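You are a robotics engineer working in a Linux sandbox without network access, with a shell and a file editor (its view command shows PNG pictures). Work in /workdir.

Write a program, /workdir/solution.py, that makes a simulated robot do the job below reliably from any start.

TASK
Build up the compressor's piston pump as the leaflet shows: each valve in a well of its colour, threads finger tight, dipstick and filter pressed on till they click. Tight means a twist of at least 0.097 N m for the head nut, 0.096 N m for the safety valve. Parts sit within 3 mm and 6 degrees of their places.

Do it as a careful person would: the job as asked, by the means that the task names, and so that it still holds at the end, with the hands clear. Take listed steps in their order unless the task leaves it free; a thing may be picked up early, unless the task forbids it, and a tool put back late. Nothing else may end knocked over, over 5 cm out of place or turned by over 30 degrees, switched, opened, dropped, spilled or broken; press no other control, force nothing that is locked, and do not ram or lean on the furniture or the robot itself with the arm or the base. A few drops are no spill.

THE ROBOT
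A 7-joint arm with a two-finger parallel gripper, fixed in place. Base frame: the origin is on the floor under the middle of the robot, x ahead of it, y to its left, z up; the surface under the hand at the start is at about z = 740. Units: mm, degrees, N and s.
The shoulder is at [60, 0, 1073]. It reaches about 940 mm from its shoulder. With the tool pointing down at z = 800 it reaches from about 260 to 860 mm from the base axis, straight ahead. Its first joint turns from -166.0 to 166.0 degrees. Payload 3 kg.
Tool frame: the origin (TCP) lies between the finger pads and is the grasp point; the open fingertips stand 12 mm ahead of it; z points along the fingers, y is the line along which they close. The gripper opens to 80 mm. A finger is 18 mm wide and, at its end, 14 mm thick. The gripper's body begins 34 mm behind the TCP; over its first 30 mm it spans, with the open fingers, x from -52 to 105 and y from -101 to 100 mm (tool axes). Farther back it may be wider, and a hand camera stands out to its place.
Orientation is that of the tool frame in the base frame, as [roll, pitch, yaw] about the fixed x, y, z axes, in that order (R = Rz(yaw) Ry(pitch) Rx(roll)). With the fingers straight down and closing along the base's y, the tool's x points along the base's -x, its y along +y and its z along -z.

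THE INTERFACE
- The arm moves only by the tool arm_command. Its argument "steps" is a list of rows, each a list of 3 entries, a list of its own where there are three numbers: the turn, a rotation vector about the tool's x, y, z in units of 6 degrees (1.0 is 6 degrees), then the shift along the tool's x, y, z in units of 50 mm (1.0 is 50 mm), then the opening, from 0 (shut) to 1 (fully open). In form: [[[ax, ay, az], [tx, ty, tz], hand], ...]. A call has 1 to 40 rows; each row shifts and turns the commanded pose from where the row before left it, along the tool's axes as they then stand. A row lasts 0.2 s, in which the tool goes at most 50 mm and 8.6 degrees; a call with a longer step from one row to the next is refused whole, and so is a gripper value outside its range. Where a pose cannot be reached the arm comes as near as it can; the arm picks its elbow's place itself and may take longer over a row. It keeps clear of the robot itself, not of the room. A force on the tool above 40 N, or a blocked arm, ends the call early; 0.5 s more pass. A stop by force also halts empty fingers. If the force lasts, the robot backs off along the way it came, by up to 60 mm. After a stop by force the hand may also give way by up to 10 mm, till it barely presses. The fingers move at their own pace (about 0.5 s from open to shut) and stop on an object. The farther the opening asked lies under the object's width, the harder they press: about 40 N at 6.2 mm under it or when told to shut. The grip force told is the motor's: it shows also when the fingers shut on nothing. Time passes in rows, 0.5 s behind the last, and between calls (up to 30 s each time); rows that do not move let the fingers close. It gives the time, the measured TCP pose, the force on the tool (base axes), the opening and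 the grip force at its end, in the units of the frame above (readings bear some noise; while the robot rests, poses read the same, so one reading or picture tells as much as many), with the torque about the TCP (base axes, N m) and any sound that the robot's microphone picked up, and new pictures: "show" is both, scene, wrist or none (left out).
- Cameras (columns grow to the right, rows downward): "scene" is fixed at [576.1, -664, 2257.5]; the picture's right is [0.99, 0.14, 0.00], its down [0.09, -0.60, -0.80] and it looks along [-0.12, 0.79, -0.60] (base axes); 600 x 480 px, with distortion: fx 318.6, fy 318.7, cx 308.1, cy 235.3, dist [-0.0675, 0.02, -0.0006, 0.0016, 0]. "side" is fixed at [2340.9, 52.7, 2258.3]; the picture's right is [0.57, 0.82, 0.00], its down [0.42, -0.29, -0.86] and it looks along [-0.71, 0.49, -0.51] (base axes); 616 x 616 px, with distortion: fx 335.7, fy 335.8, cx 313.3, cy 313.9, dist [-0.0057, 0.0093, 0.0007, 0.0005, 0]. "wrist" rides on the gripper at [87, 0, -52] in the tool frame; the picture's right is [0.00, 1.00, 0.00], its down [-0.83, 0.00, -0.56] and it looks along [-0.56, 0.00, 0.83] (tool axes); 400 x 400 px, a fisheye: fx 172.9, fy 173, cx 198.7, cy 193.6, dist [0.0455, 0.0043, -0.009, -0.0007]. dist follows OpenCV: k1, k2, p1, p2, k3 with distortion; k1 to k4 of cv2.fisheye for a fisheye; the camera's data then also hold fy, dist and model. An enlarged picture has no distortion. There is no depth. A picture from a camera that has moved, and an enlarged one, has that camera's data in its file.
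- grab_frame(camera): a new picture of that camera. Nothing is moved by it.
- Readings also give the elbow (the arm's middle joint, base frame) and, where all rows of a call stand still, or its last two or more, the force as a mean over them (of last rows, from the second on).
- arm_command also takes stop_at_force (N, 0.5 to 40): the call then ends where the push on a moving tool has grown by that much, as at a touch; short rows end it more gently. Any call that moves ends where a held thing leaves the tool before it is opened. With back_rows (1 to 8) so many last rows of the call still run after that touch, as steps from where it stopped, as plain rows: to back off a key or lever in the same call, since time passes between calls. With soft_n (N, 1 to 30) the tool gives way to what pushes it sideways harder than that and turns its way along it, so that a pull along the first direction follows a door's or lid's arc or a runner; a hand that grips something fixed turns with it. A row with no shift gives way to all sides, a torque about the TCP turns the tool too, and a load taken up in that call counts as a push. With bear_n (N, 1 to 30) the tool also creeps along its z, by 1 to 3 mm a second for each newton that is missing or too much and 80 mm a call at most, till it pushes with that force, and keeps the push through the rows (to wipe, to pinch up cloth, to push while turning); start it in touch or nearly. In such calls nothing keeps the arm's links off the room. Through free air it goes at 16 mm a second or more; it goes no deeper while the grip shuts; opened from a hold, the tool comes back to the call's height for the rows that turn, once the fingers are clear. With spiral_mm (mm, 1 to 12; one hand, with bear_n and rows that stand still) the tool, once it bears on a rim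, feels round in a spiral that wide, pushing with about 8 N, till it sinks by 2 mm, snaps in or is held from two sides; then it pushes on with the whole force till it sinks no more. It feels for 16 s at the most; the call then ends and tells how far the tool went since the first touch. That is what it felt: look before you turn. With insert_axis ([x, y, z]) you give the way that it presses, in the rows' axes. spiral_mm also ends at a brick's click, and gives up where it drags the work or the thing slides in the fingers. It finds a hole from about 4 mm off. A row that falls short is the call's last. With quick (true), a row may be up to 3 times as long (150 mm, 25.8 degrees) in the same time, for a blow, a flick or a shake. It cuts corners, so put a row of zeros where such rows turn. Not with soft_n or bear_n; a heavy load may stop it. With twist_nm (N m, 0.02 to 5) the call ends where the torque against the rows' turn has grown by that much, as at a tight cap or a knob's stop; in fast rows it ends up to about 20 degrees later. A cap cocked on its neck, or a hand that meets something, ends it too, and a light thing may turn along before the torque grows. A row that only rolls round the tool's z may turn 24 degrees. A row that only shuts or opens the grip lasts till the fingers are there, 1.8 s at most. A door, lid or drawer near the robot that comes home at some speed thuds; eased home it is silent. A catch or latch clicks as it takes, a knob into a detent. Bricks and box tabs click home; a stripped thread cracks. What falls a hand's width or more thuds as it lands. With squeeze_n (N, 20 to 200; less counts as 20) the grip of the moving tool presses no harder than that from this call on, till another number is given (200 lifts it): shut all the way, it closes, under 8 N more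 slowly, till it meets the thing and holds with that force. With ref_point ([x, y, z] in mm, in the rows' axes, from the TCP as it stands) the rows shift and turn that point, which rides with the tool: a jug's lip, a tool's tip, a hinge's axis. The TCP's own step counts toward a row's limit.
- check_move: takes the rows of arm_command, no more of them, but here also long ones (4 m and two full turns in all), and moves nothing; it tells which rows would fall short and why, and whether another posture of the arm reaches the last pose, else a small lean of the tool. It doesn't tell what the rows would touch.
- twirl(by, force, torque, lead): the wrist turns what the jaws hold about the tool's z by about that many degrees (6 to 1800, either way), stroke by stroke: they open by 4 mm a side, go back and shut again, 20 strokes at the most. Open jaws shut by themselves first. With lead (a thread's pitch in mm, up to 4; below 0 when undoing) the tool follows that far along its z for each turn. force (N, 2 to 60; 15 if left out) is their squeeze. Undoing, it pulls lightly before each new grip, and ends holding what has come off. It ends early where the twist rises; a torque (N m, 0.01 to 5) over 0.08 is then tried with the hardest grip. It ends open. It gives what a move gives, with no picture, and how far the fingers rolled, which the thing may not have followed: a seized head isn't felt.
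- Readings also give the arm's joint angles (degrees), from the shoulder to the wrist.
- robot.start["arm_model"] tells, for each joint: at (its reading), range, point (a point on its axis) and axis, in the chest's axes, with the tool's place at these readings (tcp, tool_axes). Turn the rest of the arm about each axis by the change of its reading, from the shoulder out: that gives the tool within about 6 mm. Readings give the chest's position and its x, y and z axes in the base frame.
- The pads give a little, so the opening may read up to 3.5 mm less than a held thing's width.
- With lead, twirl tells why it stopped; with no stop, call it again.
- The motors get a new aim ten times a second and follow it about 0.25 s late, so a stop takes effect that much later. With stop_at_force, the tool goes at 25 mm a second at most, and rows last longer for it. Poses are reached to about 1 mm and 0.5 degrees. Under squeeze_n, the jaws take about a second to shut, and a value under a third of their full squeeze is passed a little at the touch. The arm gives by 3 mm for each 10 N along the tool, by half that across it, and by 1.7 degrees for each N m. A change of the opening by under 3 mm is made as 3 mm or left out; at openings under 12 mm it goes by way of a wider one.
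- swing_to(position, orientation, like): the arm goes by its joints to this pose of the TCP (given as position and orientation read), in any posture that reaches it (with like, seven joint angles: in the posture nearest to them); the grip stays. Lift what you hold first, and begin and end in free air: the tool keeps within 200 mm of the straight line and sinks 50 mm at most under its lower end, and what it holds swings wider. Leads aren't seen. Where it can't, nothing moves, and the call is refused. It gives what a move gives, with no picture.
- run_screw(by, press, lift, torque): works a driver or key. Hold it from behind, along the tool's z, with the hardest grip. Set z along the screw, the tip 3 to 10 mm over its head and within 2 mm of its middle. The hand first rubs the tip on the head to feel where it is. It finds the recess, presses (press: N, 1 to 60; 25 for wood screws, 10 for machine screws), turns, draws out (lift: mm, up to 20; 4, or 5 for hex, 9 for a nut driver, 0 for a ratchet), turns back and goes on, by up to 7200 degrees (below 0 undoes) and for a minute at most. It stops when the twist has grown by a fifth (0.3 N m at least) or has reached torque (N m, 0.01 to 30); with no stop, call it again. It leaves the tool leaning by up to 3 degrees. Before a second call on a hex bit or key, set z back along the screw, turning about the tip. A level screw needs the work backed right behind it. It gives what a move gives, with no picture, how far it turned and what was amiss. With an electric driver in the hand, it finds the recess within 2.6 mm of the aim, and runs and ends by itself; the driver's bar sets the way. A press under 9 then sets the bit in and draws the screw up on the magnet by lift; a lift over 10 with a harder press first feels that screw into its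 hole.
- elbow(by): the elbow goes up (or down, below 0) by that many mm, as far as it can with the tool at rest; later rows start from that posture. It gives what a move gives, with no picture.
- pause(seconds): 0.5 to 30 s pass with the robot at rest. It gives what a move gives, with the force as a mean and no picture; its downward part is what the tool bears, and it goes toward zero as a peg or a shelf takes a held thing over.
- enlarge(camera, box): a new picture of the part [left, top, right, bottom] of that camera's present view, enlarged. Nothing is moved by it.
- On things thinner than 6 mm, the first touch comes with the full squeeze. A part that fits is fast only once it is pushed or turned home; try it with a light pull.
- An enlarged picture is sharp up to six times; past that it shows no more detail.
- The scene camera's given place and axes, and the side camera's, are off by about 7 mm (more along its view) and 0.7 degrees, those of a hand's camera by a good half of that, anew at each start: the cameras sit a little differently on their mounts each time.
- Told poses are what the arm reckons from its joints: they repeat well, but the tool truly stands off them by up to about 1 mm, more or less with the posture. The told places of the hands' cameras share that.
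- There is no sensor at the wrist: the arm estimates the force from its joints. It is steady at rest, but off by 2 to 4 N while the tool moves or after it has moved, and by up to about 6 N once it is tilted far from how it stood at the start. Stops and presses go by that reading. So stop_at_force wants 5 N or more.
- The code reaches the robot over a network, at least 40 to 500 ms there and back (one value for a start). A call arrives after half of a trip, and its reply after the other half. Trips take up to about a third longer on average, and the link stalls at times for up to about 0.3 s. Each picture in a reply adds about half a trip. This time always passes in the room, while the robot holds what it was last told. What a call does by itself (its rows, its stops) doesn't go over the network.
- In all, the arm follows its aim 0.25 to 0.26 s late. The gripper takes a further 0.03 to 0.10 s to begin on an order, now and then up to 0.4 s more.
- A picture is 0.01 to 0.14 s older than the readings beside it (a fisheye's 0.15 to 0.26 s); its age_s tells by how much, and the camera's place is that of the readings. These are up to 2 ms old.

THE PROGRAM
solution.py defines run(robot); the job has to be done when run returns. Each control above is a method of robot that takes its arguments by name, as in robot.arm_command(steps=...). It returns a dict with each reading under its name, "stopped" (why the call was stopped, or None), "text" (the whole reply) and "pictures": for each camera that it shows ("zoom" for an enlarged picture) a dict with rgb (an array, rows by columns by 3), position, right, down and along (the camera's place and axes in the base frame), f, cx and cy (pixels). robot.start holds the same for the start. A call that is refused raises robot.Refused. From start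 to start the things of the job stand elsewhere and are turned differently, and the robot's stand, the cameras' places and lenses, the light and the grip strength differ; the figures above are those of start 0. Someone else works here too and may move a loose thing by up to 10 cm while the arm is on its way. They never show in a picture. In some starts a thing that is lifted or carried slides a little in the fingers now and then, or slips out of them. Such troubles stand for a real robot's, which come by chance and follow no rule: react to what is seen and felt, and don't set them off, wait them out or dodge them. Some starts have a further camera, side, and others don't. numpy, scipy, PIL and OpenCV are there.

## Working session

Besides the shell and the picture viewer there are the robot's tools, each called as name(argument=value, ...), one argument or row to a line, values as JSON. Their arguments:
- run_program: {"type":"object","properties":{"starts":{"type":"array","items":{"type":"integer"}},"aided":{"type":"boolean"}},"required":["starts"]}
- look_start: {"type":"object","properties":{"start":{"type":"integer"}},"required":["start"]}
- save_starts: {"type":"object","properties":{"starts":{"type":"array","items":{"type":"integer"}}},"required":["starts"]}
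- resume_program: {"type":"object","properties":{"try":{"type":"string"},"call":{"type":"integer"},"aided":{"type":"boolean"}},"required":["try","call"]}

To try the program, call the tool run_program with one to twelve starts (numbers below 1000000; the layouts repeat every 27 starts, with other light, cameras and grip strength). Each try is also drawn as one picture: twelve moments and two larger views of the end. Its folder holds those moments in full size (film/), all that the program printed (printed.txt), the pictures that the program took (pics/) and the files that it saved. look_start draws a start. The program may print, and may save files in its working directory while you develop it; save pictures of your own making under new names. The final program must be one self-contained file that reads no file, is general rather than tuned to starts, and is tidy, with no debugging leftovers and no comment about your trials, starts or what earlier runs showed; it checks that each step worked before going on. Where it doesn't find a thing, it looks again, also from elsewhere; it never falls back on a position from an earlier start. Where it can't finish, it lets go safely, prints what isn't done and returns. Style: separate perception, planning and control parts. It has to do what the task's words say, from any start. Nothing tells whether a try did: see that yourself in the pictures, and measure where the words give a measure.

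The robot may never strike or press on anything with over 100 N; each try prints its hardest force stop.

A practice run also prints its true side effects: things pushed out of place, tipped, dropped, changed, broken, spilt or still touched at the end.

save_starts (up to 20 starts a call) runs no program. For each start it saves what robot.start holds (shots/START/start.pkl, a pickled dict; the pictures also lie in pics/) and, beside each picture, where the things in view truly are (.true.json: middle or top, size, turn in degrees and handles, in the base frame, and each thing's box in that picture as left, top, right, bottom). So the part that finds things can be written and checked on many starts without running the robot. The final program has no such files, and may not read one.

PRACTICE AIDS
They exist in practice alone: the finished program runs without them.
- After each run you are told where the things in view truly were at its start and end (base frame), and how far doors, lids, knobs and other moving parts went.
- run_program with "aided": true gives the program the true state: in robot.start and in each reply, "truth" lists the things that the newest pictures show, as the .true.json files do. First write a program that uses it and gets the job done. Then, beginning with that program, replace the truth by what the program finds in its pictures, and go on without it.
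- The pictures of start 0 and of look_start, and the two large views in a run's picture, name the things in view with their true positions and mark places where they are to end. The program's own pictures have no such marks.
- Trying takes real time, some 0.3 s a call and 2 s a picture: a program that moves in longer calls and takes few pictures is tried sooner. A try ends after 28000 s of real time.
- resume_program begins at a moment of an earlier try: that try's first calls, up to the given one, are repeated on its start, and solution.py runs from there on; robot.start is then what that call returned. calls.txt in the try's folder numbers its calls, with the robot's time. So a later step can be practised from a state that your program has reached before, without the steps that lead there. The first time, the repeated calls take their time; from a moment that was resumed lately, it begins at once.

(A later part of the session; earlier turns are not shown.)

```bash
cd /workdir && wc -l src/*.py && cat src/a_geometry.py src/b_shapes.py
```

```text
   101 src/a_geometry.py
   156 src/b_shapes.py
   108 src/c_models.py
   126 src/c_q_kinds.py
   211 src/d_perception.py
   113 src/d_spot.py
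   117 src/d_z_scene.py
   503 src/e_planning.py
   202 src/f_control.py
   191 src/g_scout.py
   209 src/h_hand.py
   166 src/i_job.py
  2203 total
"""Builds up the compressor's piston pump as its leaflet shows.

The file has five parts: geometry, the models of the parts, perception, planning, control and
the job itself. Lengths are in mm, angles in degrees and forces in N.
"""
import copy
import functools
import itertools
from dataclasses import dataclass, field

import cv2
import numpy as np
from scipy.ndimage import maximum_filter1d, minimum_filter1d
from scipy.spatial.transform import Rotation

# ======================================================================================
# Geometry
# ======================================================================================

X, Y, Z = np.eye(3)


def turn(vector):
    """The rotation matrix of a rotation vector in degrees."""
    return Rotation.from_rotvec(vector, degrees=True).as_matrix()


def turn_vector(matrix):
    return Rotation.from_matrix(matrix).as_rotvec(degrees=True)


def unit(vector):
    return vector / np.maximum(np.linalg.norm(vector, axis=-1, keepdims=True), 1e-9)


def heading(angle):
    """The level unit vector at this angle from the base's x."""
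    return np.array([np.cos(np.radians(angle)), np.sin(np.radians(angle)), 0.0])


def bearing(vector):
    return np.degrees(np.arctan2(vector[1], vector[0]))


def apart(points, point):
    """Distances on the level."""
    return np.linalg.norm((points - point)[..., :2], axis=-1)


def wrap(angle, period=360.0):
    return (angle + period / 2) % period - period / 2


def swing(start, end):
    """The shortest rotation vector that takes one unit vector to another."""
    normal = np.cross(start, end)
    return unit(normal) * np.degrees(np.arctan2(np.linalg.norm(normal), start @ end))


def fingers_down(azimuth):
    """The tool's axes with the fingers straight down and the hand camera facing that way."""
    return turn(azimuth * Z) @ np.diag([-1.0, 1.0, -1.0])


class Pose:
    """A rigid placement. With @ it places another pose, or points."""

    def __init__(self, position=(0, 0, 0), axes=None):
        self.p = np.array(position, float)
        self.R = np.eye(3) if axes is None else np.array(axes, float)

    @classmethod
    def level(cls, position, yaw):
        return cls(position, turn(yaw * Z))

    def __matmul__(self, other):
        if isinstance(other, Pose):
            return Pose(self.R @ other.p + self.p, self.R @ other.R)
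        return np.asarray(other, float) @ self.R.T + self.p

    def inverse(self):
        return Pose(-self.R.T @ self.p, self.R.T)

    def shifted(self, offset):
        """This pose moved along the axes that it is given in."""
        return Pose(self.p + offset, self.R)

    def nudged(self, step):
        """This pose moved along its own axes (step[:3]) and turned about them (step[3:])."""
        return self @ Pose(step[:3], turn(step[3:]))

    def angle_to(self, other):
        return np.linalg.norm(turn_vector(self.R.T @ other.R))

    @property
    def yaw(self):
        return bearing(self.R[:, 0])

    @property
    def tilt(self):
        return np.degrees(np.arccos(np.clip(self.R[2, 2], -1, 1)))


# ======================================================================================
# Shapes: the room that things take and the edges that they show
# ======================================================================================

BRIGHT, DARK, EITHER = 1, -1, 0  # how the inside of an edge looks against its outside


class Solid:
    """A box, or the upright cylinder that fills it."""

    def __init__(self, low, high, is_round=False):
        low, high = np.minimum(low, high).astype(float), np.maximum(low, high).astype(float)
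        self.middle, self.half, self.is_round = (low + high) / 2, (high - low) / 2, is_round

    def hides(self, points, eye):
        """Tells for each point whether this solid stands between it and the eye."""
        half = np.maximum(self.half - 0.35, 0.05)
        start, ray = points - self.middle, eye - points
        ray = np.where(np.abs(ray) < 1e-9, 1e-9, ray)
        one, other = (-half - start) / ray, (half - start) / ray
        enter, leave = np.minimum(one, other).max(1), np.maximum(one, other).min(1)
        if self.is_round:
            square = (ray[:, :2] ** 2).sum(1)
            nearest = -(ray[:, :2] * start[:, :2]).sum(1) / square
            miss = ((start[:, :2] + nearest[:, None] * ray[:, :2]) ** 2).sum(1)
            chord = np.sqrt(np.maximum(half[0] ** 2 - miss, 0) / square)
            enter, leave = np.maximum(enter, nearest - chord), np.minimum(leave, nearest + chord)
        return np.maximum(enter, 0) < np.minimum(leave, 1)

    def distance(self, points):
        """How far each point lies outside (above 0) or inside (below 0)."""
        offset = points - self.middle
        gap = np.abs(offset) - self.half
        if self.is_round:
            gap = np.c_[np.hypot(offset[:, 0], offset[:, 1]) - self.half[0], gap[:, 2]]
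        return np.linalg.norm(np.maximum(gap, 0), axis=1) + np.minimum(gap.max(1), 0)

    def skin(self, spacing):
        """Points all over the surface."""
        counts = np.maximum(np.ceil(2 * self.half / spacing), 1).astype(int) + 1
        points = np.stack(np.meshgrid(*[np.linspace(-1, 1, n) for n in counts]), -1).reshape(-1, 3)
        points = points[np.abs(points).max(1) == 1]
        if self.is_round:
            points[:, :2] = unit(points[:, :2]) * np.abs(points[:, :2]).max(1, keepdims=True)
        return self.middle + points * self.half


def block(length, width, bottom, top, x=0.0, y=0.0):
    return Solid((x - length / 2, y - width / 2, bottom), (x + length / 2, y + width / 2, top))


def post(radius, bottom, top, x=0.0, y=0.0):
    return Solid((x - radius, y - radius, bottom), (x + radius, y + radius, top), is_round=True)


def segment(start, end, look=EITHER, spacing=2.0):
    """Samples of a straight edge: rows of point, direction and look. Its inside is to the left."""
    start, end = np.array(start, float), np.array(end, float)
    count = max(3, int(np.linalg.norm(end - start) / spacing))
    along = (np.arange(count)[:, None] + 0.5) / count
    return np.c_[start + along * (end - start), np.tile([*unit(end - start), look], (count, 1))]


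def ring(radius, z, look=EITHER, x=0.0, y=0.0):
    """Samples of a level circle."""
    angles = np.linspace(0, 2 * np.pi, int(16 + 2.5 * radius), endpoint=False)
    cos, sin, one = np.cos(angles), np.sin(angles), np.ones_like(angles)
    return np.c_[x + radius * cos, y + radius * sin, z * one, -sin, cos, 0 * one, look * one]


def polygon(corners, z, look=EITHER, cut=0.0, spacing=2.0):
    """Samples of a level polygon's sides, less a cut at each corner."""
    corners = np.c_[corners, np.full(len(corners), z)]
    return np.vstack([segment(a + cut * unit(b - a), b - cut * unit(b - a), look, spacing)
                      for a, b in zip(corners, np.roll(corners, -1, 0))])


def rectangle(length, width, z, look=EITHER, cut=0.5, x=0.0, y=0.0):
    corners = np.array([(1, 1), (-1, 1), (-1, -1), (1, -1)]) * (length / 2, width / 2) + (x, y)
    return polygon(corners, z, look, cut, spacing=2.5)


def hexagon(across_flats, z, look=EITHER):
    corners = [heading(a)[:2] * across_flats / np.sqrt(3) for a in range(0, 360, 60)]
    return polygon(corners, z, look, cut=0.6, spacing=0.8)


def ridges(across_flats, bottom, top):
    """Samples of the six upright edges of a hexagon."""
    corners = [heading(angle) * across_flats / np.sqrt(3) for angle in range(0, 360, 60)]
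    return np.vstack([segment(c + bottom * Z, c + top * Z, spacing=1.5) for c in corners])


class Shape:
    """Solids, the edges on them, and the posts among them whose flanks show as edges too."""

    def __init__(self, solids, edges=(), flanks=()):
        self.solids, self.flanks = list(solids), list(flanks)
        self.edges = np.vstack([np.zeros((0, 7)), *edges])
        self.low = np.min([solid.middle - solid.half for solid in self.solids], axis=0)
        self.high = np.max([solid.middle + solid.half for solid in self.solids], axis=0)
        self.radius = np.linalg.norm(np.maximum(-self.low, self.high))

    def edges_from(self, eye):
        edges = [self.edges]
        for flank in self.flanks:
            toward = (eye - flank.middle) * (1, 1, 0)
            angle = np.degrees(np.arccos(min(1.0, flank.half[0] / np.linalg.norm(toward))))
            for side in (1, -1):
                middle = flank.middle + flank.half[0] * heading(bearing(toward) + side * angle)
                reach = side * (flank.half[2] - 0.5) * Z
                edges.append(segment(middle - reach, middle + reach, spacing=1.0))
        return np.vstack(edges)

    def skin(self, spacing):
        return np.vstack([solid.skin(spacing) for solid in self.solids])


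@dataclass(eq=False)
class Body:
    """A shape at a place."""
    shape: Shape
    pose: Pose

    def hides(self, points, eye):
        local = self.pose.inverse()
        points, eye = local @ points, local @ eye
        return np.any([solid.hides(points, eye) for solid in self.shape.solids], axis=0)

    def distance(self, points):
        points = self.pose.inverse() @ points
        return np.min([solid.distance(points) for solid in self.shape.solids], axis=0)

    def room(self, points, enough):
        """The least distance to any of these points, counted no farther than is enough."""
        local = self.pose.inverse() @ points
        near = np.all((local > self.shape.low - enough) & (local < self.shape.high + enough), axis=1)
        return min(enough, self.distance(points[near]).min()) if near.any() else enough

    def corners(self):
        return self.pose @ self.shape.skin(np.inf)

    @property
    def middle(self):
        return self.pose @ ((self.shape.low + self.shape.high) / 2)

    @property
    def bottom(self):
        """The height of the lowest point."""
        up = self.pose.R[2]
        return self.pose.p[2] + min(
            up @ solid.middle - abs(up[2]) * solid.half[2]
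            - np.linalg.norm(up[:2] * solid.half[:2], 2 if solid.is_round else 1)
            for solid in self.shape.solids)
```

```bash
cd /workdir && cat src/c_models.py src/c_q_kinds.py
```

```text
# ======================================================================================
# Models: the hand, the pump and its parts
# ======================================================================================

SHOULDER = np.array([60.0, 0.0, 1073.0])
FINGERTIP = 12.0  # how far the fingertips stand ahead of the TCP
FULL_OPENING = 80.0
PALM = [Solid((-13, -97, -34), (13, 97, -37)), Solid((-17, -101, -37), (17, 101, -44)),
        Solid((-20, -102, -44), (20, 102, -64)),
        Solid((-25, -100, -64), (25, 100, -90)), Solid((-31, -98, -90), (31, 104, -116)),
        Solid((-52, -17, -45), (-20, 17, -84)), Solid((-38, -88, -116), (38, 100, -150)),
        post(46, -230, -116)]
CAMERA = [Body(Shape([block(25, 26, -12.5, 12.5)]), Pose((92.5, 0, -68), turn(-34 * Y))),
          Body(Shape([block(60, 10, -5, 5)]), Pose((54, 0, -85), turn(-20 * Y)))]
# In the wrist's frame z is the axis of the sixth joint, and x points along the forearm.
WRIST_SKIN = np.vstack([post(50, -46, 128).skin(8), Solid((0, -35, 55), (170, 35, 122)).skin(10),
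                        post(56, 120, 330).skin(12)[:, ::-1]])


def hand_shape(opening):
    """The hand in the tool's frame. Its edges are those of the dark pads on the light fingers."""
    solids, edges = [], []
    for side in (1, -1):
        def across(y):
            return side * (opening / 2 + y)
        solids += [Solid((-9, across(0), -6), (9, across(14), FINGERTIP)),
                   Solid((-10, across(8.5), -15), (10, across(20), -6)),
                   Solid((-10.5, across(12), -34), (10.5, across(26), -15))]
        for start, end, look in (((8.75, across(9.37), -5), (8.75, across(9.37), 9), DARK),
                                 ((-6.7, across(8.2), -6), (5.7, across(8.2), -6), DARK),
                                 ((8.75, across(8.4), -6), (8.75, across(2), -6), EITHER),
                                 ((-8.8, across(1), -6), (-8.8, across(7.4), -6), EITHER),
                                 ((8.75, across(13), 9.05), (8.75, across(1), 9.05), EITHER)):
            edges.append(segment(*(start, end)[::side], look, spacing=0.8))
    return Shape(solids + PALM, edges)


@functools.lru_cache
def hand_skin(opening):
    """Points all over the hand and its camera, in the tool's frame."""
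    return np.vstack([solid.skin(7 if solid in PALM else 3) for solid in hand_shape(opening).solids]
                     + [body.pose @ body.shape.skin(4) for body in CAMERA])


# The pump's frame: the origin is the middle of the deck, x points at the dipstick's hole.
# A part's frame has the pump's axes when it is fitted, and its origin in its underside.
DECK_HEIGHT = 112.0
STUDS = [(56.0, -19.0), (-51.0, 19.0), (-56.0, -19.0), (51.0, 19.0)]
STUD_TOP = 48.8
OIL_HOLE = (97.3, 0.0, -56.7)
WELLS = [(x, y) for y in (12.5, -12.5) for x in (20.0, -20.0)]
BOSS, SPIGOT = 24.0, -17.0


def slab(height, edges, solids=()):
    """One of the layers that go over the four studs."""
    holes = [ring(4.3, height, DARK, x, y) for x, y in STUDS]
    if height > 5:
        edges = [*edges, rectangle(132.2, 56.3, 0, cut=9), *[ring(4.3, 0, EITHER, x, y) for x, y in STUDS]]
    return Shape([block(132, 56, 0, height), *solids],
                 [rectangle(132.2, 56.3, height, cut=9), *holes, *edges])


def turned(posts, edges, solids=()):
    """A part made of posts, given as radius, bottom and top, one upon the other."""
    posts = [post(*sizes) for sizes in posts]
    return Shape([*posts, *solids], edges, flanks=posts)


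PUMP = Shape(
    [block(132, 56, -8, -0.7), block(138, 66, -47, -8), block(150, 76, -105.5, -47),
     block(245, 125, -DECK_HEIGHT, -105.5), block(36, 42, -105.5, OIL_HOLE[2], x=93.5),
     block(34, 60, -105.5, -56, x=-92), block(34, 44, -105.5, -42, x=-92),
     block(22, 10, -105.5, -76, 48, -42),
     *[post(8, -105.5, -100, x, y) for x in (-108, 108) for y in (-49, 49)],
     *[post(4, 0, STUD_TOP - 1.3, x, y) for x, y in STUDS]],
    [rectangle(132.2, 56.3, -0.7, cut=10), ring(5.9, OIL_HOLE[2], DARK, x=OIL_HOLE[0]),
     *[ring(17.9, -0.7, DARK, x) for x in (-20, 20)],
     *[ring(2.7, STUD_TOP, EITHER, x, y) for x, y in STUDS]])
COPPER_GASKET = slab(1.5, [ring(17.7, 1.5, EITHER, x) for x in (-20, 20)])
HEAD_GASKET = slab(1.5, [rectangle(67.5, 22.3, 1.5, EITHER, 2, y=y) for y in (-12.7, 12.7)])
VALVE_PLATE = slab(10, [*[ring(11, 10, DARK, x, y) for x, y in WELLS],
                        *[rectangle(9.8, 11.8, 10, EITHER, 1, 1.9 * x, y) for x, y in WELLS]])
HEAD = slab(26, [ring(9.8, 39.2, EITHER, BOSS), ring(5.15, 39.2, DARK, BOSS),
                 ring(4.25, 54.2, DARK, SPIGOT), ring(5.7, 54.2, EITHER, SPIGOT)],
            [post(10, 26, 39.2, BOSS), post(12, 26, 41.5, SPIGOT), post(7, 41.5, 53.5, SPIGOT)])
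VALVE = turned([(10, 0, 5.8), (8.5, 5.8, 13.5)],
               [ring(9.15, 0), ring(10, 0.3), ring(10, 5.8), ring(8.5, 5.8), ring(8.5, 13.5), ring(2.65, 15.05)])
NUT = Shape([post(6.5, 0, 10)],
            [hexagon(12.7, 0), hexagon(12.15, 10), ridges(12.7, 1, 9), ring(4.3, 10, DARK),
             ring(5.2, 0), ring(4.27, 0.3)])
SAFETY_VALVE = turned([(6.45, 22, 37.8), (3.4, 37.8, 43.5)],
                      [hexagon(17, 10), hexagon(17, 21.8), ridges(17, 11, 21), ring(6.45, 37.8),
                       ring(3.3, 44)], [post(5, 0, 10), post(8.5, 10, 21.8)])
DIPSTICK = turned([(1.85, -35, -11), (5.15, -7.5, 0), (10, 0, 4.1), (7, 4.1, 38)],
                  [ring(1, -35.8), ring(3, -10.8), ring(10, 0), ring(10, 4.1), ring(7, 38), ring(5.1, 40)])
FILTER_BASE = Shape([post(25, 0, 4.3), post(21.9, 4.3, 10.7), post(9, 4.3, 18)],
                    [ring(25, 0), ring(25, 4.3), ring(21.9, 10.7), ring(20, 10.7, DARK),
                     ring(9, 18, BRIGHT), ring(7.2, 18, DARK), ring(7.2, 0)])
ELEMENT = turned([(18, 0, 22)], [ring(18, 0), ring(18, 22, BRIGHT), ring(10.65, 22, DARK), ring(10.65, 0)])
COVER = turned([(24.9, 0, 28)],
               [ring(24.8, 0), ring(23, 0), ring(25, 28), ring(16, 28.3, BRIGHT), ring(11.8, 28.3, DARK)])
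BLOCK = Shape([block(48, 116, 0, 40)], [rectangle(47, 115, 40, cut=4), rectangle(47, 115, 0, cut=4)])
GASKET_REST = Shape([block(14, 96, -14, -0.5, x) for x in (-43, 43)])
LEAFLET = Shape([*[block(436, 206 - 11 * k, 22 * k, 22 * k + 22, y=97 + 5.5 * k) for k in range(12)],
                 block(1500, 20, 0, 450, y=200)])  # with the bench's backboard behind it

# A paint's tone is how much pinker, warmer and brighter than the bench it looks, in logarithms.
PAINTS = {"shade": (0.0, 0.07, -0.5), "mint": (-0.09, -0.08, 0.7), "copper": (0.16, 0.58, 0.4),
          "wood": (0.19, 0.3, 0.1), "brass": (0.0, 0.55, 0.25), "yellow": (-0.2, 0.7, 0.5),
          "straw": (0.0, 0.3, 0.5), "blue": (0.28, -0.4, 0.2), "red": (0.63, 0.45, 0.08),
          "light": (0.21, 0.03, 0.95), "grey": (0.21, 0.03, 0.35), "dusky": (0.21, 0.02, -0.1),
          "dark": (0.21, 0.04, -1.0), "bore": (0.03, 0.4, -0.9)}
ROUND = 0.0  # the period of a thing that is the same after any turn


def dots(xs, ys, z):
    return np.array([(x, y, z) for x in xs for y in ys], float)


def circle(radius, z):
    return np.array([radius * heading(angle) + z * Z for angle in range(0, 360, 30)])


class Look:
    """How a thing looks in one posture, in a level frame on what bears it.

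    Its coats are paints, each with the points that have it; the first tells most. The points
    around it show the bench. It looks the same after a turn by period.
    """

    def __init__(self, resting, period, coats, around):
        self.resting, self.period, self.around = resting, period, around
        self.points = np.vstack([points for _, points in coats])
        self.paints = [paint for paint, points in coats for _ in points]
        self.size = np.ptp(self.points[:, :2], axis=0).max()


def look_from_above(shape, coats, resting, period):
    """The look of a shape with these coats: a paint all over, and then paints within solids."""
    body = Body(shape, resting)
    corners = resting @ shape.skin(3)
    low, high = corners.min(0), corners.max(0)
    spacing, gap = min(10, np.sqrt(np.prod((high - low)[:2]) / 90)), 3 + min(high[2] - low[2], 30) / 3
    counts = np.ceil((np.maximum(-low, high)[:2] + gap) / spacing) + 1
    points = dots(*[np.arange(-count, count + 1) * spacing for count in counts], high[2] + 1)
    for _ in range(40):
        points[:, 2] = np.maximum(points[:, 2] - body.distance(points), low[2] - 5)
    hit = body.distance(points) < 0.2
    apart = np.linalg.norm(points[:, None, :2] - corners[:, :2], axis=2).min(1)
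    around = points[~hit & (apart > gap) & (apart < gap + spacing)] * (1, 1, 0) + min(high[2] / 2, 15) * Z
    for azimuth in range(0, 360, 90):
        hit &= ~body.hides(points, 1000 * Z + 350 * heading(azimuth))
    paints = np.where(hit, coats[0], None)
    for paint, solid in coats[1:]:
        paints[hit & (solid.distance(resting.inverse() @ points) < 0.3)] = paint

    def inmost_first(has_it):
        depths = np.linalg.norm(points[has_it, None, :2] - points[~has_it, :2], axis=2).min(1)
        return points[has_it][np.argsort(-depths)]
    order = sorted(dict.fromkeys(paints[hit]), key=lambda paint: -np.sum(paints == paint)
                   * np.linalg.norm(np.multiply(PAINTS[paint], (2, 1, 0.2))) ** 2)
    return Look(resting, period, [(paint, inmost_first(paints == paint)) for paint in order], around)


@dataclass(eq=False)
class Kind:
    """A sort of thing. It has its first look at the start, and any of them after a fall."""
    name: str
    shape: Shape
    looks: list
    count: int = 1
    period: float = 360.0  # it is the same after this turn about its axis
    lies: bool = False  # it cannot be stood on the bench


def painted(name, shape, coats, tilts=(0,), count=1, period=ROUND, first=(), lies=False):
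    """A kind whose looks follow from its coats, one for each tilt at which it comes to rest."""
    looks = list(first)
    for tilt in tilts:
        axes = turn(tilt * Y) @ turn(30 * Z if period == 60 else 0 * Z)
        skin = Pose(axes=axes) @ shape.skin(3)
        resting = Pose(-np.r_[(skin.min(0) + skin.max(0))[:2] / 2, skin[:, 2].min()], axes)
        looks.append(look_from_above(shape, coats, resting, 360 if tilt % 180 else period))
    return Kind(name, shape, looks, count, period, lies)


def gasket_kind(name, shape, paint, openings):
    coats = [paint, *STUD_HOLES, *[("shade", opening) for opening in openings]]
    on_its_rest = look_from_above(shape, coats, Pose(14 * Z), 360)
    return painted(name, shape, coats, period=360, first=[on_its_rest])


def leaflet_look(side):
    """One lower corner of the leaflet."""
    along, rise = side * np.arange(204, 0, -25), np.array([(0, 0.53 * z, z) for z in (10, 30, 50)])
    return Look(Pose(), 360, [("grey", dots(along, [3], 6)), ("grey", rise + side * 205 * X)],
                np.vstack([dots(along, [-9], 0), *[rise + side * x * X for x in (222, 232, 242)]]))


STUD_HOLES = [("shade", post(4, -1, 27, x, y)) for x, y in STUDS]
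PUMP_KIND = Kind("pump", PUMP, [look_from_above(PUMP, [
    "grey", ("dark", block(140, 68, -47, -7)), ("red", block(224, 90, -100, -47.5)),
    ("dark", block(34, 62, -100, -40, x=-92)), ("dark", post(5.9, -60, -50, OIL_HOLE[0])),
    ("light", block(134, 58, -2, 50))], Pose(DECK_HEIGHT * Z), 360)])
LEAFLET_KIND = Kind("leaflet", LEAFLET, [leaflet_look(1), leaflet_look(-1)])
BLOCK_KIND = painted("drilled block", BLOCK, ["wood"], period=180)
COPPER_KIND = gasket_kind("copper gasket", COPPER_GASKET, "copper", [post(17.7, -1, 3, x) for x in (-20, 20)])
MINT_KIND = gasket_kind("head gasket", HEAD_GASKET, "mint", [block(67, 22, -1, 3, y=y) for y in (-12.7, 12.7)])
GASKET_KINDS = [COPPER_KIND, MINT_KIND]
PLATE_KIND = painted("valve plate", VALVE_PLATE, [
    "light", *STUD_HOLES, *[("blue" if y > 0 else "red", mark) for x, y in WELLS
                            for mark in (post(11, 4, 11, x, y), block(10, 12, 9, 11, 1.9 * x, y))]],
    (0, 180), period=360)
HEAD_KIND = painted("cylinder head", HEAD, [
    "light", *STUD_HOLES, ("bore", post(5, 30, 60, BOSS)), ("bore", post(4, 30, 60, SPIGOT))], period=360)
VALVE_KINDS = {colour: painted(f"{colour} valve", VALVE, [
    "light", (colour, post(9, 6.3, 14)), ("light", post(2.5, 13, 14))], (0, 101, 180), count=2)
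    for colour in ("blue", "red")}
NUT_KIND = painted("head nut", NUT, ["brass", ("bore", post(3.6, -1, 11))], (0, 90, 180), count=4, period=60)
SAFETY_KIND = painted("safety valve", SAFETY_VALVE, ["brass", ("red", post(4, 38.4, 45))], (0, 90), period=60, first=[
    Look(Pose(31 * Z), ROUND, [("brass", np.outer(range(66, 44, -2), Z)), ("brass", circle(6, 50)),
                               ("red", circle(1.5, 74)), ("wood", circle(18, 40))], circle(55, 30))], lies=True)
DIPSTICK_KIND = painted("dipstick", DIPSTICK, ["yellow", ("light", post(3, -40, -11.5))], (95, 0), lies=True)
BASE_KIND = painted("filter base", FILTER_BASE, ["dark"], (0, 180))
ELEMENT_KIND = painted("filter element", ELEMENT, [
    "light", ("straw", post(19, 2, 20)), ("bore", post(10.3, -1, 23))], (0, 90))
COVER_KIND = painted("filter cover", COVER, [
    "dark", ("dusky", post(26, 27, 29)), ("light", post(16, 27, 29)), ("dusky", post(11.8, 27, 29))],
    (0, 90, 180))
BENCH_KINDS = [LEAFLET_KIND, COPPER_KIND, MINT_KIND, PLATE_KIND, HEAD_KIND, SAFETY_KIND, BLOCK_KIND,
               COVER_KIND, BASE_KIND, ELEMENT_KIND, DIPSTICK_KIND, *VALVE_KINDS.values(), NUT_KIND]
```

```bash
cd /workdir && cat src/d_perception.py src/d_spot.py src/d_z_scene.py
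```

```text
# ======================================================================================
# Perception
# ======================================================================================

class Picture:
    """An undistorted picture from the hand camera, with the hand as it stood then."""

    def __init__(self, data, tool, mount, opening):
        self.rgb = data["rgb"]
        self.focal, self.centre = data["f"], np.array([data["cx"], data["cy"]])
        self.tool, self.camera = tool, tool @ mount
        self.hand = Body(hand_shape(opening), tool)
        self.smooth = cv2.GaussianBlur(self.rgb.astype(np.float32), (0, 0), 0.7)

    def pixels(self, points):
        """Where points that are given in the camera's frame show."""
        return self.focal * points[..., :2] / np.maximum(points[..., 2:], 1.0) + self.centre

    def project(self, points):
        return self.pixels(self.camera.inverse() @ points)

    def contains(self, pixels, margin=3):
        size = np.array(self.rgb.shape[1::-1])
        return np.all((pixels > margin) & (pixels < size - 1 - margin), axis=-1)

    def shows(self, points, bodies=()):
        """Tells for each point whether it is in view, past the hand and these bodies."""
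        seen = self.contains(self.project(points))
        is_hand = any(body.shape is self.hand.shape for body in bodies)
        for body in bodies if is_hand else (self.hand, *bodies):
            seen &= ~body.hides(points, self.camera.p)
        return seen

    def on_level(self, pixels, z):
        """The points at this height that show at these pixels."""
        rays = np.c_[(pixels - self.centre) / self.focal, np.ones(len(pixels))] @ self.camera.R.T
        return self.camera.p + rays * (z - self.camera.p[2]) / np.minimum(rays[:, 2:], -1e-3)


def sample(image, pixels):
    """An image's values at a table of pixels."""
    pixels = pixels.astype(np.float32)
    return cv2.remap(image, pixels[..., 0], pixels[..., 1], cv2.INTER_LINEAR,
                     borderMode=cv2.BORDER_REPLICATE)


class Sight:
    """The edges of one body that one picture should show, and where it does show them.

    The edges are kept in a frame that moves with the body; placements are that frame's.
    """

    def __init__(self, picture, body, others=(), frame=None):
        self.picture = picture
        edges = body.shape.edges_from(body.pose.inverse() @ picture.camera.p)
        edges = edges[picture.shows(body.pose @ edges[:, :3], [body, *others])]
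        inner = Pose() if frame is None else frame.inverse() @ body.pose
        self.edges = np.c_[inner @ edges[:, :3], edges[:, 3:6] @ inner.R.T, edges[:, 6]]
        self.found = np.zeros(len(edges), bool)
        self.spots = self.normals = np.zeros((len(edges), 2))
        self.reach = 0.0

    def trace(self, placement):
        """The edges' pixels and inward normals, for a body so placed in the camera's frame."""
        pixels = self.picture.pixels(placement @ self.edges[:, :3])
        ahead = self.picture.pixels(placement @ (self.edges[:, :3] + 0.1 * self.edges[:, 3:6]))
        return pixels, unit(ahead - pixels)[:, ::-1] * (1, -1)

    def scores(self, placement, steps, slack):
        """How well the edges match, to within a slack in mm, after each of these nudges."""
        turns = placement.R @ turn(steps[:, 3:])
        edges = self.edges[::1 + len(self.edges) // 150]
        points = np.einsum("hij,nj->hni", turns, edges[:, :3]) + (placement @ steps[:, None, :3])
        pixels = self.picture.pixels(points)
        ahead = self.picture.pixels(points + np.einsum("hij,nj->hni", turns, edges[:, 3:6]))
        width = max(1.5, slack * self.picture.focal / np.median(points[..., 2]))
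        across = width * unit(ahead - pixels)[..., ::-1] * (1, -1)
        step = (sample(self.picture.smooth, pixels + across)
                - sample(self.picture.smooth, pixels - across))
        strength = np.sqrt((step ** 2).mean(2)) * (step.sum(2) * edges[:, 6] >= 0)
        return (strength ** 2 / (strength ** 2 + 15 ** 2) * self.picture.contains(pixels)).mean(1)

    def search(self, placement, reach):
        """Looks across each edge, this many mm each way, for a step in colour."""
        pixels, self.normals = self.trace(placement)
        depth = np.median((placement @ self.edges[:, :3])[:, 2])
        self.reach = float(np.clip(reach * self.picture.focal / depth, 2.5, 30))
        offsets = np.arange(-self.reach, self.reach + 0.1, 0.5)
        lines = pixels[:, None] + offsets[:, None] * self.normals[:, None]
        beside = self.normals[:, None, ::-1] * (1, -1)
        profiles = np.mean([sample(self.picture.smooth, lines + k * beside) for k in (-1, 0, 1)], 0)
        steps, offsets = profiles[:, 2:] - profiles[:, :-2], offsets[1:-1]
        strength = np.sqrt((steps ** 2).mean(2)) * (steps.sum(2) * self.edges[:, 6:] >= 0)
        before, here, after = strength[:, :-2], strength[:, 1:-1], strength[:, 2:]
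        peaks = here * ((here >= before) & (here >= after))
        best = np.argmax(np.sqrt(peaks) * np.exp(-(offsets[1:-1] / self.reach) ** 2), axis=1)
        before, here, after, peak = (a[np.arange(len(best)), best]
                                     for a in (before, here, after, peaks))
        fine = np.clip((before - after) / np.minimum(before - 2 * here + after, -1e-6), -2, 2) / 4
        self.spots = pixels + (offsets[best + 1] + fine)[:, None] * self.normals
        self.found = (peak > 2.5) & self.picture.contains(self.spots)

    def errors(self, placement):
        """How many pixels each edge lies off the step that was found for it."""
        pixels = self.picture.pixels(placement @ self.edges[:, :3])
        return ((pixels - self.spots) * self.normals).sum(1)[self.found]


def fit_edges(sights, placements, spread, reaches):
    """Finds the numbers for which placements(numbers) lays each sight's edges on its picture.

    The numbers are expected within about the spread of zero; a spread of zero fixes one.
    Returns them, and for each sight the share of its edges that then agree with the picture.
    """
    spread = np.array(spread, float)
    free, numbers = np.flatnonzero(spread), np.zeros(len(spread))
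    used = [i for i, sight in enumerate(sights) if len(sight.edges) > 5]
    if not used:
        return numbers, np.zeros(len(sights))

    def errors(values):
        placed = placements(values)
        return np.concatenate([sights[i].errors(placed[i]) for i in used])

    for reach in reaches:
        placed = placements(numbers)
        for i in used:
            sights[i].search(placed[i], reach)
        scale = np.concatenate([np.full(sights[i].found.sum(), max(0.6, sights[i].reach / 5))
                                for i in used])
        now = errors(numbers)
        slopes = np.array([errors(numbers + 0.01 * step) - now
                           for step in np.eye(len(spread))[free]]).T / 0.01
        change, prior = np.zeros(len(free)), 1 / spread[free] ** 2
        for _ in range(6):
            weighted = slopes.T / (1 + ((now + slopes @ change) / scale) ** 2) / (4 * scale) ** 2
            change = -np.linalg.solve(weighted @ slopes + np.diag(prior),
                                      weighted @ now + prior * numbers[free])
        numbers[free] += change
    agreement = np.zeros(len(sights))
    for i in used:
        off = np.abs(sights[i].errors(placements(numbers)[i]))
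        agreement[i] = (off < max(1.0, sights[i].reach / 3)).sum() / len(sights[i].edges)
    return numbers, agreement


def refine(body, pictures, spread, others=(), frame=None):
    """Moves a body a little, along and about a frame's axes or its own, to match the pictures.

    Returns its pose and the share of its edges that agree.
    """
    frame = frame or body.pose
    inner = frame.inverse() @ body.pose
    for reaches in ((3, 2, 1.2), (0.8, 0.5)):
        sights = [Sight(picture, Body(body.shape, frame @ inner), others, frame)
                  for picture in pictures]
        views = [picture.camera.inverse() @ frame for picture in pictures]
        step, agreement = fit_edges(sights, lambda s: [view.nudged(s) for view in views],
                                    spread, reaches)
        frame = frame.nudged(step)
    return frame @ inner, np.average(agreement, weights=[len(s.edges) + 1e-9 for s in sights])


def locate(body, pictures, spread, others=(), frame=None, slack=1.2):
    """Like refine, for a body that may be anywhere within the spread."""
    frame = frame or body.pose
    sights = [Sight(picture, body, others, frame) for picture in pictures]
    sights = [sight for sight in sights if len(sight.edges) > 5]
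    if not sights:
        return body.pose, 0.0
    steps = np.random.default_rng(0).uniform(-1, 1, (3000, 6)) * spread
    steps[0], steps[1:500] = 0, steps[1:500] / 3
    scores = sum(sight.scores(sight.picture.camera.inverse() @ frame, steps, slack)
                 for sight in sights)
    fits = []
    for _ in range(4):
        step = steps[np.argmax(scores)]
        scores[np.all(np.abs(steps - step) <= np.array(spread) / 4, axis=1)] = 0
        moved = frame.nudged(step)
        guess = Body(body.shape, moved @ frame.inverse() @ body.pose)
        fits.append(refine(guess, pictures, spread, others, moved))
    return max(fits, key=lambda fit: fit[1])


def rough_mount(picture):
    """Where the hand camera sits, to about a millimetre, from a picture of the fingers."""
    hand, agreement = locate(picture.hand, [picture], (9, 9, 24, 0, 0, 0), frame=picture.camera)
    return hand.inverse() @ picture.camera, agreement


def calibrate(mount, pump, finger_pictures, pump_pictures):
    """Finds how the hand camera truly sits, and the pump's pose, from pictures of both."""
    for reaches in ((3, 2, 2), (2, 1.2, 0.7, 0.5, 0.5)):
        for picture in finger_pictures + pump_pictures:
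            picture.camera = picture.tool @ mount
        sights = [Sight(picture, Body(PUMP, pump)) for picture in pump_pictures]
        sights += [Sight(picture, picture.hand) for picture in finger_pictures]

        def placements(numbers):
            camera, placed = mount.nudged(numbers[:6]), pump.nudged(numbers[6:12])
            sags = numbers[12:].reshape(-1, 3)
            return ([(picture.tool.shifted(sag) @ camera).inverse() @ placed
                     for picture, sag in zip(pump_pictures, sags)]
                    + [camera.inverse()] * len(finger_pictures))

        spread = [6, 6, 6, 1, 1, 1, 8, 8, 8, 0, 0, 4] + [0.3] * 3 * len(pump_pictures)
        numbers, agreement = fit_edges(sights, placements, spread, reaches)
        mount, pump = mount.nudged(numbers[:6]), pump.nudged(numbers[6:12])
    return mount, pump, agreement


def tones_of(colours):
    """How pink, how warm and how bright colours are, with the camera's soft highlights undone."""
    red, green, blue = np.moveaxis(np.log(0.03 - np.log(1 - np.float32(colours) / 290)), -1, 0)
    return np.stack([(red + blue) / 2 - green, (red - blue) / 2, (red + green + blue) / 3], -1)


def bench_colour(pictures):
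    colours = np.vstack([picture.smooth[::4, ::4].reshape(-1, 3) for picture in pictures])
    pinkness = tones_of(colours)[:, 0]
    return np.median(colours[pinkness < np.percentile(pinkness, 10) + 0.06], axis=0)


def power(table):
    return np.einsum("hnc,hnc->h", table, table) / table.shape[1]


class View:
    """A picture in tones, taken against the bench as it is lit round each place."""

    WEIGHTS = np.float32([2.0, 1.0, 0.4])

    def __init__(self, picture, bench, level):
        self.picture = picture
        size = picture.rgb.shape[1::-1]
        small = cv2.resize(picture.smooth, None, fx=0.25, fy=0.25, interpolation=cv2.INTER_AREA)
        grid = np.mgrid[2:size[1]:4, 2:size[0]:4][::-1].transpose(1, 2, 0)
        clear = ~picture.hand.hides(picture.on_level(grid.reshape(-1, 2), 0), picture.camera.p)
        clear = np.float32(clear.reshape(grid.shape[:2]))
        off = np.abs(tones_of(small) - tones_of(bench))
        is_bench = (clear * (off[..., 0] < 0.1) * (off[..., 1] < 0.3))[..., None]
        share = cv2.GaussianBlur(is_bench, (0, 0), 6)[..., None]
        filling = (cv2.GaussianBlur(small * is_bench, (0, 0), 6) + 0.02 * bench) / (share + 0.02)
        width = 2 * int(min(15 * picture.focal / (picture.camera.p[2] - level), 49)) + 1
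        light = cv2.medianBlur(np.uint8(np.where(is_bench, small, filling)), width)
        self.clear = np.float32(cv2.resize(clear, size) > 0.9)
        self.tones = ((tones_of(picture.smooth) - cv2.resize(tones_of(light), size))
                      * self.WEIGHTS * self.clear[..., None])
        self.bare = self.clear * (np.linalg.norm(self.tones * (1, 1, 0.4), axis=2) < 0.2).astype(np.float32)

    def at(self, image, points):
        """One of this view's images at a table of points; zero where they are out of view."""
        pixels = self.picture.project(points).astype(np.float32)
        return cv2.remap(image, pixels[..., 0], pixels[..., 1], cv2.INTER_LINEAR)

    def likeness(self, look, positions, axes, stride=1):
        """How well a look fits, up to 1, with its frame at each of these positions and axes."""
        wanted = np.float32([PAINTS[paint] for paint in look.paints[::stride]]) * self.WEIGHTS
        points, around = (positions[:, None] + points[::stride] @ axes.transpose(0, 2, 1)
                          for points in (look.points, look.around))
        seen, beside = self.at(self.tones, points), self.at(self.tones, around)
        strength = (wanted ** 2).sum() / len(wanted)
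        shared = np.einsum("hnc,nc->h", seen, wanted) / len(wanted)
        clutter = (np.maximum(beside @ unit(wanted[0]), 0) ** 2).mean(1) + 0.1 * power(beside)
        clutter += strength * (1 - self.at(self.clear, around).mean(1))
        cosine = shared / np.sqrt(strength * (power(seen) + clutter) + 1e-9)
        return cosine * np.interp(shared / strength, (0, 0.5, 1.8, 4), (0, 1, 1, 0))

    def match(self, look, places, level, stride=1):
        """The likeness of a look at each of these places: rows of x, y and yaw."""
        positions = np.c_[places[:, :2], np.full(len(places), level)]
        return self.likeness(look, positions, turn(np.outer(places[:, 2], Z)), stride)

    def spot(self, look, level, count=3, wanted=None):
        """Where a look shows at this level: likenesses and poses. Places may be limited by a test."""
        rng, tone = np.random.default_rng(0), PAINTS[look.paints[0]] * self.WEIGHTS
        along = self.tones @ unit(tone)
        pixels = np.argwhere((along > 0.35 * np.linalg.norm(tone))
                             & (along > 0.75 * np.linalg.norm(self.tones, axis=2)))[:, ::-1]
        anchors = self.picture.on_level(pixels, level + look.points[0, 2])
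        cell = np.clip(look.size / 15, 1.3, 6)
        anchors = anchors[np.unique(np.round(anchors[:, :2] / cell) @ (1, 1e5), return_index=True)[1]]
        if wanted:
            anchors = anchors[wanted(anchors)]
        yaws = np.arange(0, look.period if look.period > 60 else 1, np.clip(1200 / look.size, 3, 20))
        anchors = rng.permutation(anchors)[:30000 // len(yaws)]
        places = np.vstack([np.c_[(anchors - turn(yaw * Z) @ look.points[0])[:, :2],
                                  np.full(len(anchors), yaw)] for yaw in yaws])
        if not len(places):
            return []
        rough = self.match(look, places, level, stride=1 + len(look.points) // 20)
        places = places[np.argsort(-rough)[:1000]]
        scores, found = self.match(look, places, level), []
        while len(found) < count and scores.max() > 0.35:
            best = places[np.argmax(scores)]
            scores[np.hypot(*(places - best)[:, :2].T) < max(look.size / 2, 10)] = 0
            for spread in (1.0, 0.5, 0.25):
                steps = rng.normal(0, spread, (120, 3)) * (cell, cell, 500 / look.size * (len(yaws) > 1))
                near = self.match(look, best + steps, level)
                best = best + steps[np.argsort(near)[-8:]].mean(0)
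            found.append((near.max(), Pose.level((*best[:2], level), best[2]) @ look.resting))
        return sorted(found, key=lambda item: -item[0])


def likeness_in(views, look, pose):
    """How well a thing with this pose has this look in these views."""
    frame = pose @ look.resting.inverse()
    return np.mean([view.likeness(look, frame.p[None], frame.R[None])[0] for view in views])


def settle(views, look, pose):
    """The pose near this one, lifted and tilted as need be, in which a look fits all views best."""
    rng, frame = np.random.default_rng(0), pose @ look.resting.inverse()
    spread = np.array([5, 5, 8, 12, 12, 12])
    mean, scatter = np.zeros(6), np.diag(spread ** 2)
    for _ in range(8):
        steps = rng.multivariate_normal(mean, scatter, 300)
        scores = sum(view.likeness(look, frame.p + steps[:, :3], turn(steps[:, 3:]) @ frame.R)
                     for view in views) - 0.01 * ((steps / spread) ** 2).sum(1)
        best = steps[np.argsort(scores)[-30:]]
        mean, scatter = best.mean(0), 1.5 * np.cov(best.T)
    return Pose(frame.p + mean[:3], turn(mean[3:]) @ frame.R) @ look.resting


@dataclass(eq=False)
class Thing(Body):
    kind: Kind

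    def measure(self, pictures, reach, yaw, others, tilt=0.0):
        """Fits the thing's edges, on the level unless it may tilt. Returns pose and agreement."""
        if self.kind.period == ROUND and abs(self.pose.R[2, 2]) > 0.99:
            yaw = 0
        return locate(self, pictures, (reach, reach, tilt / 3, tilt, tilt, yaw), others, Pose(self.middle))


def make_out(kind, looks, views, level, near, others):
    """How well a thing of this kind fits these views near a point, and the thing as it fits best.

    In one view it is taken to rest at the level; in several it may also lean, or lie higher.
    """
    pictures, is_free, rated = [view.picture for view in views], len(views) > 1, []
    for look in looks:
        reach = look.size / 2 + 20
        for _, seen in views[0].spot(look, level, 1, lambda points: apart(points, near) < reach):
            frame = seen @ look.resting.inverse()
            for yaw in (0, 180) if look.period == 360 else (0,):
                guess = frame @ Pose.level((0, 0, 0), yaw) @ look.resting
                thing = Thing(kind.shape, settle(views, look, guess) if is_free else guess, kind)
                spin = 30 if look.period == 60 else max(5, 250 / look.size)
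                thing.pose, agreement = thing.measure(pictures, 3, spin, others, tilt=6 * is_free)
                rated.append((agreement * likeness_in(views, look, thing.pose), thing))
    return max(rated, key=lambda pair: pair[0], default=(0.0, None))


class Scene:
    """What is known to be where. Its maps have the robot in their middle."""

    CELL, SIZE = 2.5, 1000

    def __init__(self):
        self.level = 740.0  # the bench's top
        self.colour = None  # the bench's colour
        self.bench = np.zeros((self.SIZE, self.SIZE), np.uint8)  # where the bench has been seen
        self.pump = None
        self.fixtures = [Body(Shape([post(115, 0, 1200)]), Pose(SHOULDER * (1, 1, 0)))]
        self.loose, self.fitted = [], []
        self.strayed = set()  # the kinds of which a thing has fallen or been moved

    def bodies(self, without=None):
        return [body for body in self.fixtures + self.loose + self.fitted if body is not without]

    def of_kind(self, kind):
        return [thing for thing in self.loose if thing.kind is kind]

    def lacks(self, kind):
        return sum(thing.kind is kind for thing in self.loose + self.fitted) < kind.count

    def covers(self, points, eye):
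        """Tells for each point whether a known body stands there, or between it and the eye."""
        return np.any([body.hides(points, eye) for body in self.bodies()], axis=0)

    def add(self, thing):
        """Takes in a thing, in place of any smaller ones that were mere spots on it."""
        self.loose = [other for other in self.loose if thing.distance(other.middle[None])[0] > 0] + [thing]
        if thing.kind in GASKET_KINDS and thing.pose.tilt < 3 and abs(thing.bottom - self.level - 14) < 3:
            self.fixtures.append(Body(GASKET_REST, thing.pose))

    def forget(self, thing):
        """Gives up a thing's place, and that of the block under it. Returns their kinds."""
        holders = [other for other in self.of_kind(BLOCK_KIND) if other.distance(thing.pose.p[None])[0] < 0]
        self.loose = [other for other in self.loose if other not in (thing, *holders)]
        self.strayed.add(thing.kind)
        return [other.kind for other in (thing, *holders)]

    def room(self, points, enough, without=None):
        """The least distance from any body to any of these points, up to what is enough."""
        low, high = points.min(0) - enough, points.max(0) + enough
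        return min((body.room(points, enough) for body in self.bodies(without)
                    if np.linalg.norm(body.pose.p - np.clip(body.pose.p, low, high)) < body.shape.radius),
                   default=enough)

    def cells(self, points):
        return points[:, :2] / self.CELL + self.SIZE / 2

    def map_bench(self, view):
        pixels = view.picture.centre + dots((-90, 90), (-90, 90), 0)[:, :2]
        cells = self.cells(view.picture.on_level(pixels, self.level))
        warp = cv2.getPerspectiveTransform(np.float32(pixels), np.float32(cells))
        bare = cv2.erode(np.uint8(view.bare), np.ones((5, 5)))
        self.bench |= cv2.warpPerspective(bare, warp, self.bench.shape, flags=cv2.INTER_NEAREST)


class Relief:
    """Maps of a scene: how high things stand, each made wider by a margin, and the free bench."""

    def __init__(self, scene, without, margin=0.0):
        self.scene, self.heights = scene, np.full(scene.bench.shape, scene.level, np.float32)
        outlines = [body.pose @ solid.skin(8 if solid.is_round else np.inf)
                    for body in scene.bodies(without) for solid in body.shape.solids]
        for points in sorted(outlines, key=lambda points: points[:, 2].max()):
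            hull = cv2.convexHull(np.int32(np.round(scene.cells(points))))
            cv2.fillConvexPoly(self.heights, hull, points[:, 2].max())
        is_empty = self.heights < scene.level + 0.5
        bench = cv2.morphologyEx(scene.bench | ~is_empty, cv2.MORPH_CLOSE, np.ones((35, 35)))
        self.free = cv2.distanceTransform(bench * is_empty, cv2.DIST_L2, 3) * scene.CELL
        width = 2 * round(margin / scene.CELL) + 1
        self.heights = cv2.dilate(self.heights, cv2.getStructuringElement(cv2.MORPH_ELLIPSE, (width, width)))

    def read(self, table, points):
        columns, rows = np.int32(np.clip(np.round(self.scene.cells(points)), 0, self.scene.SIZE - 1)).T
        return table[rows, columns]

    def room(self, points):
        """How far the bare bench extends round each point."""
        return self.read(self.free, points)

    def depth(self, points):
        """How far these points have to be lifted till all are clear."""
        return np.max(self.read(self.heights, points) - points[:, 2])
```

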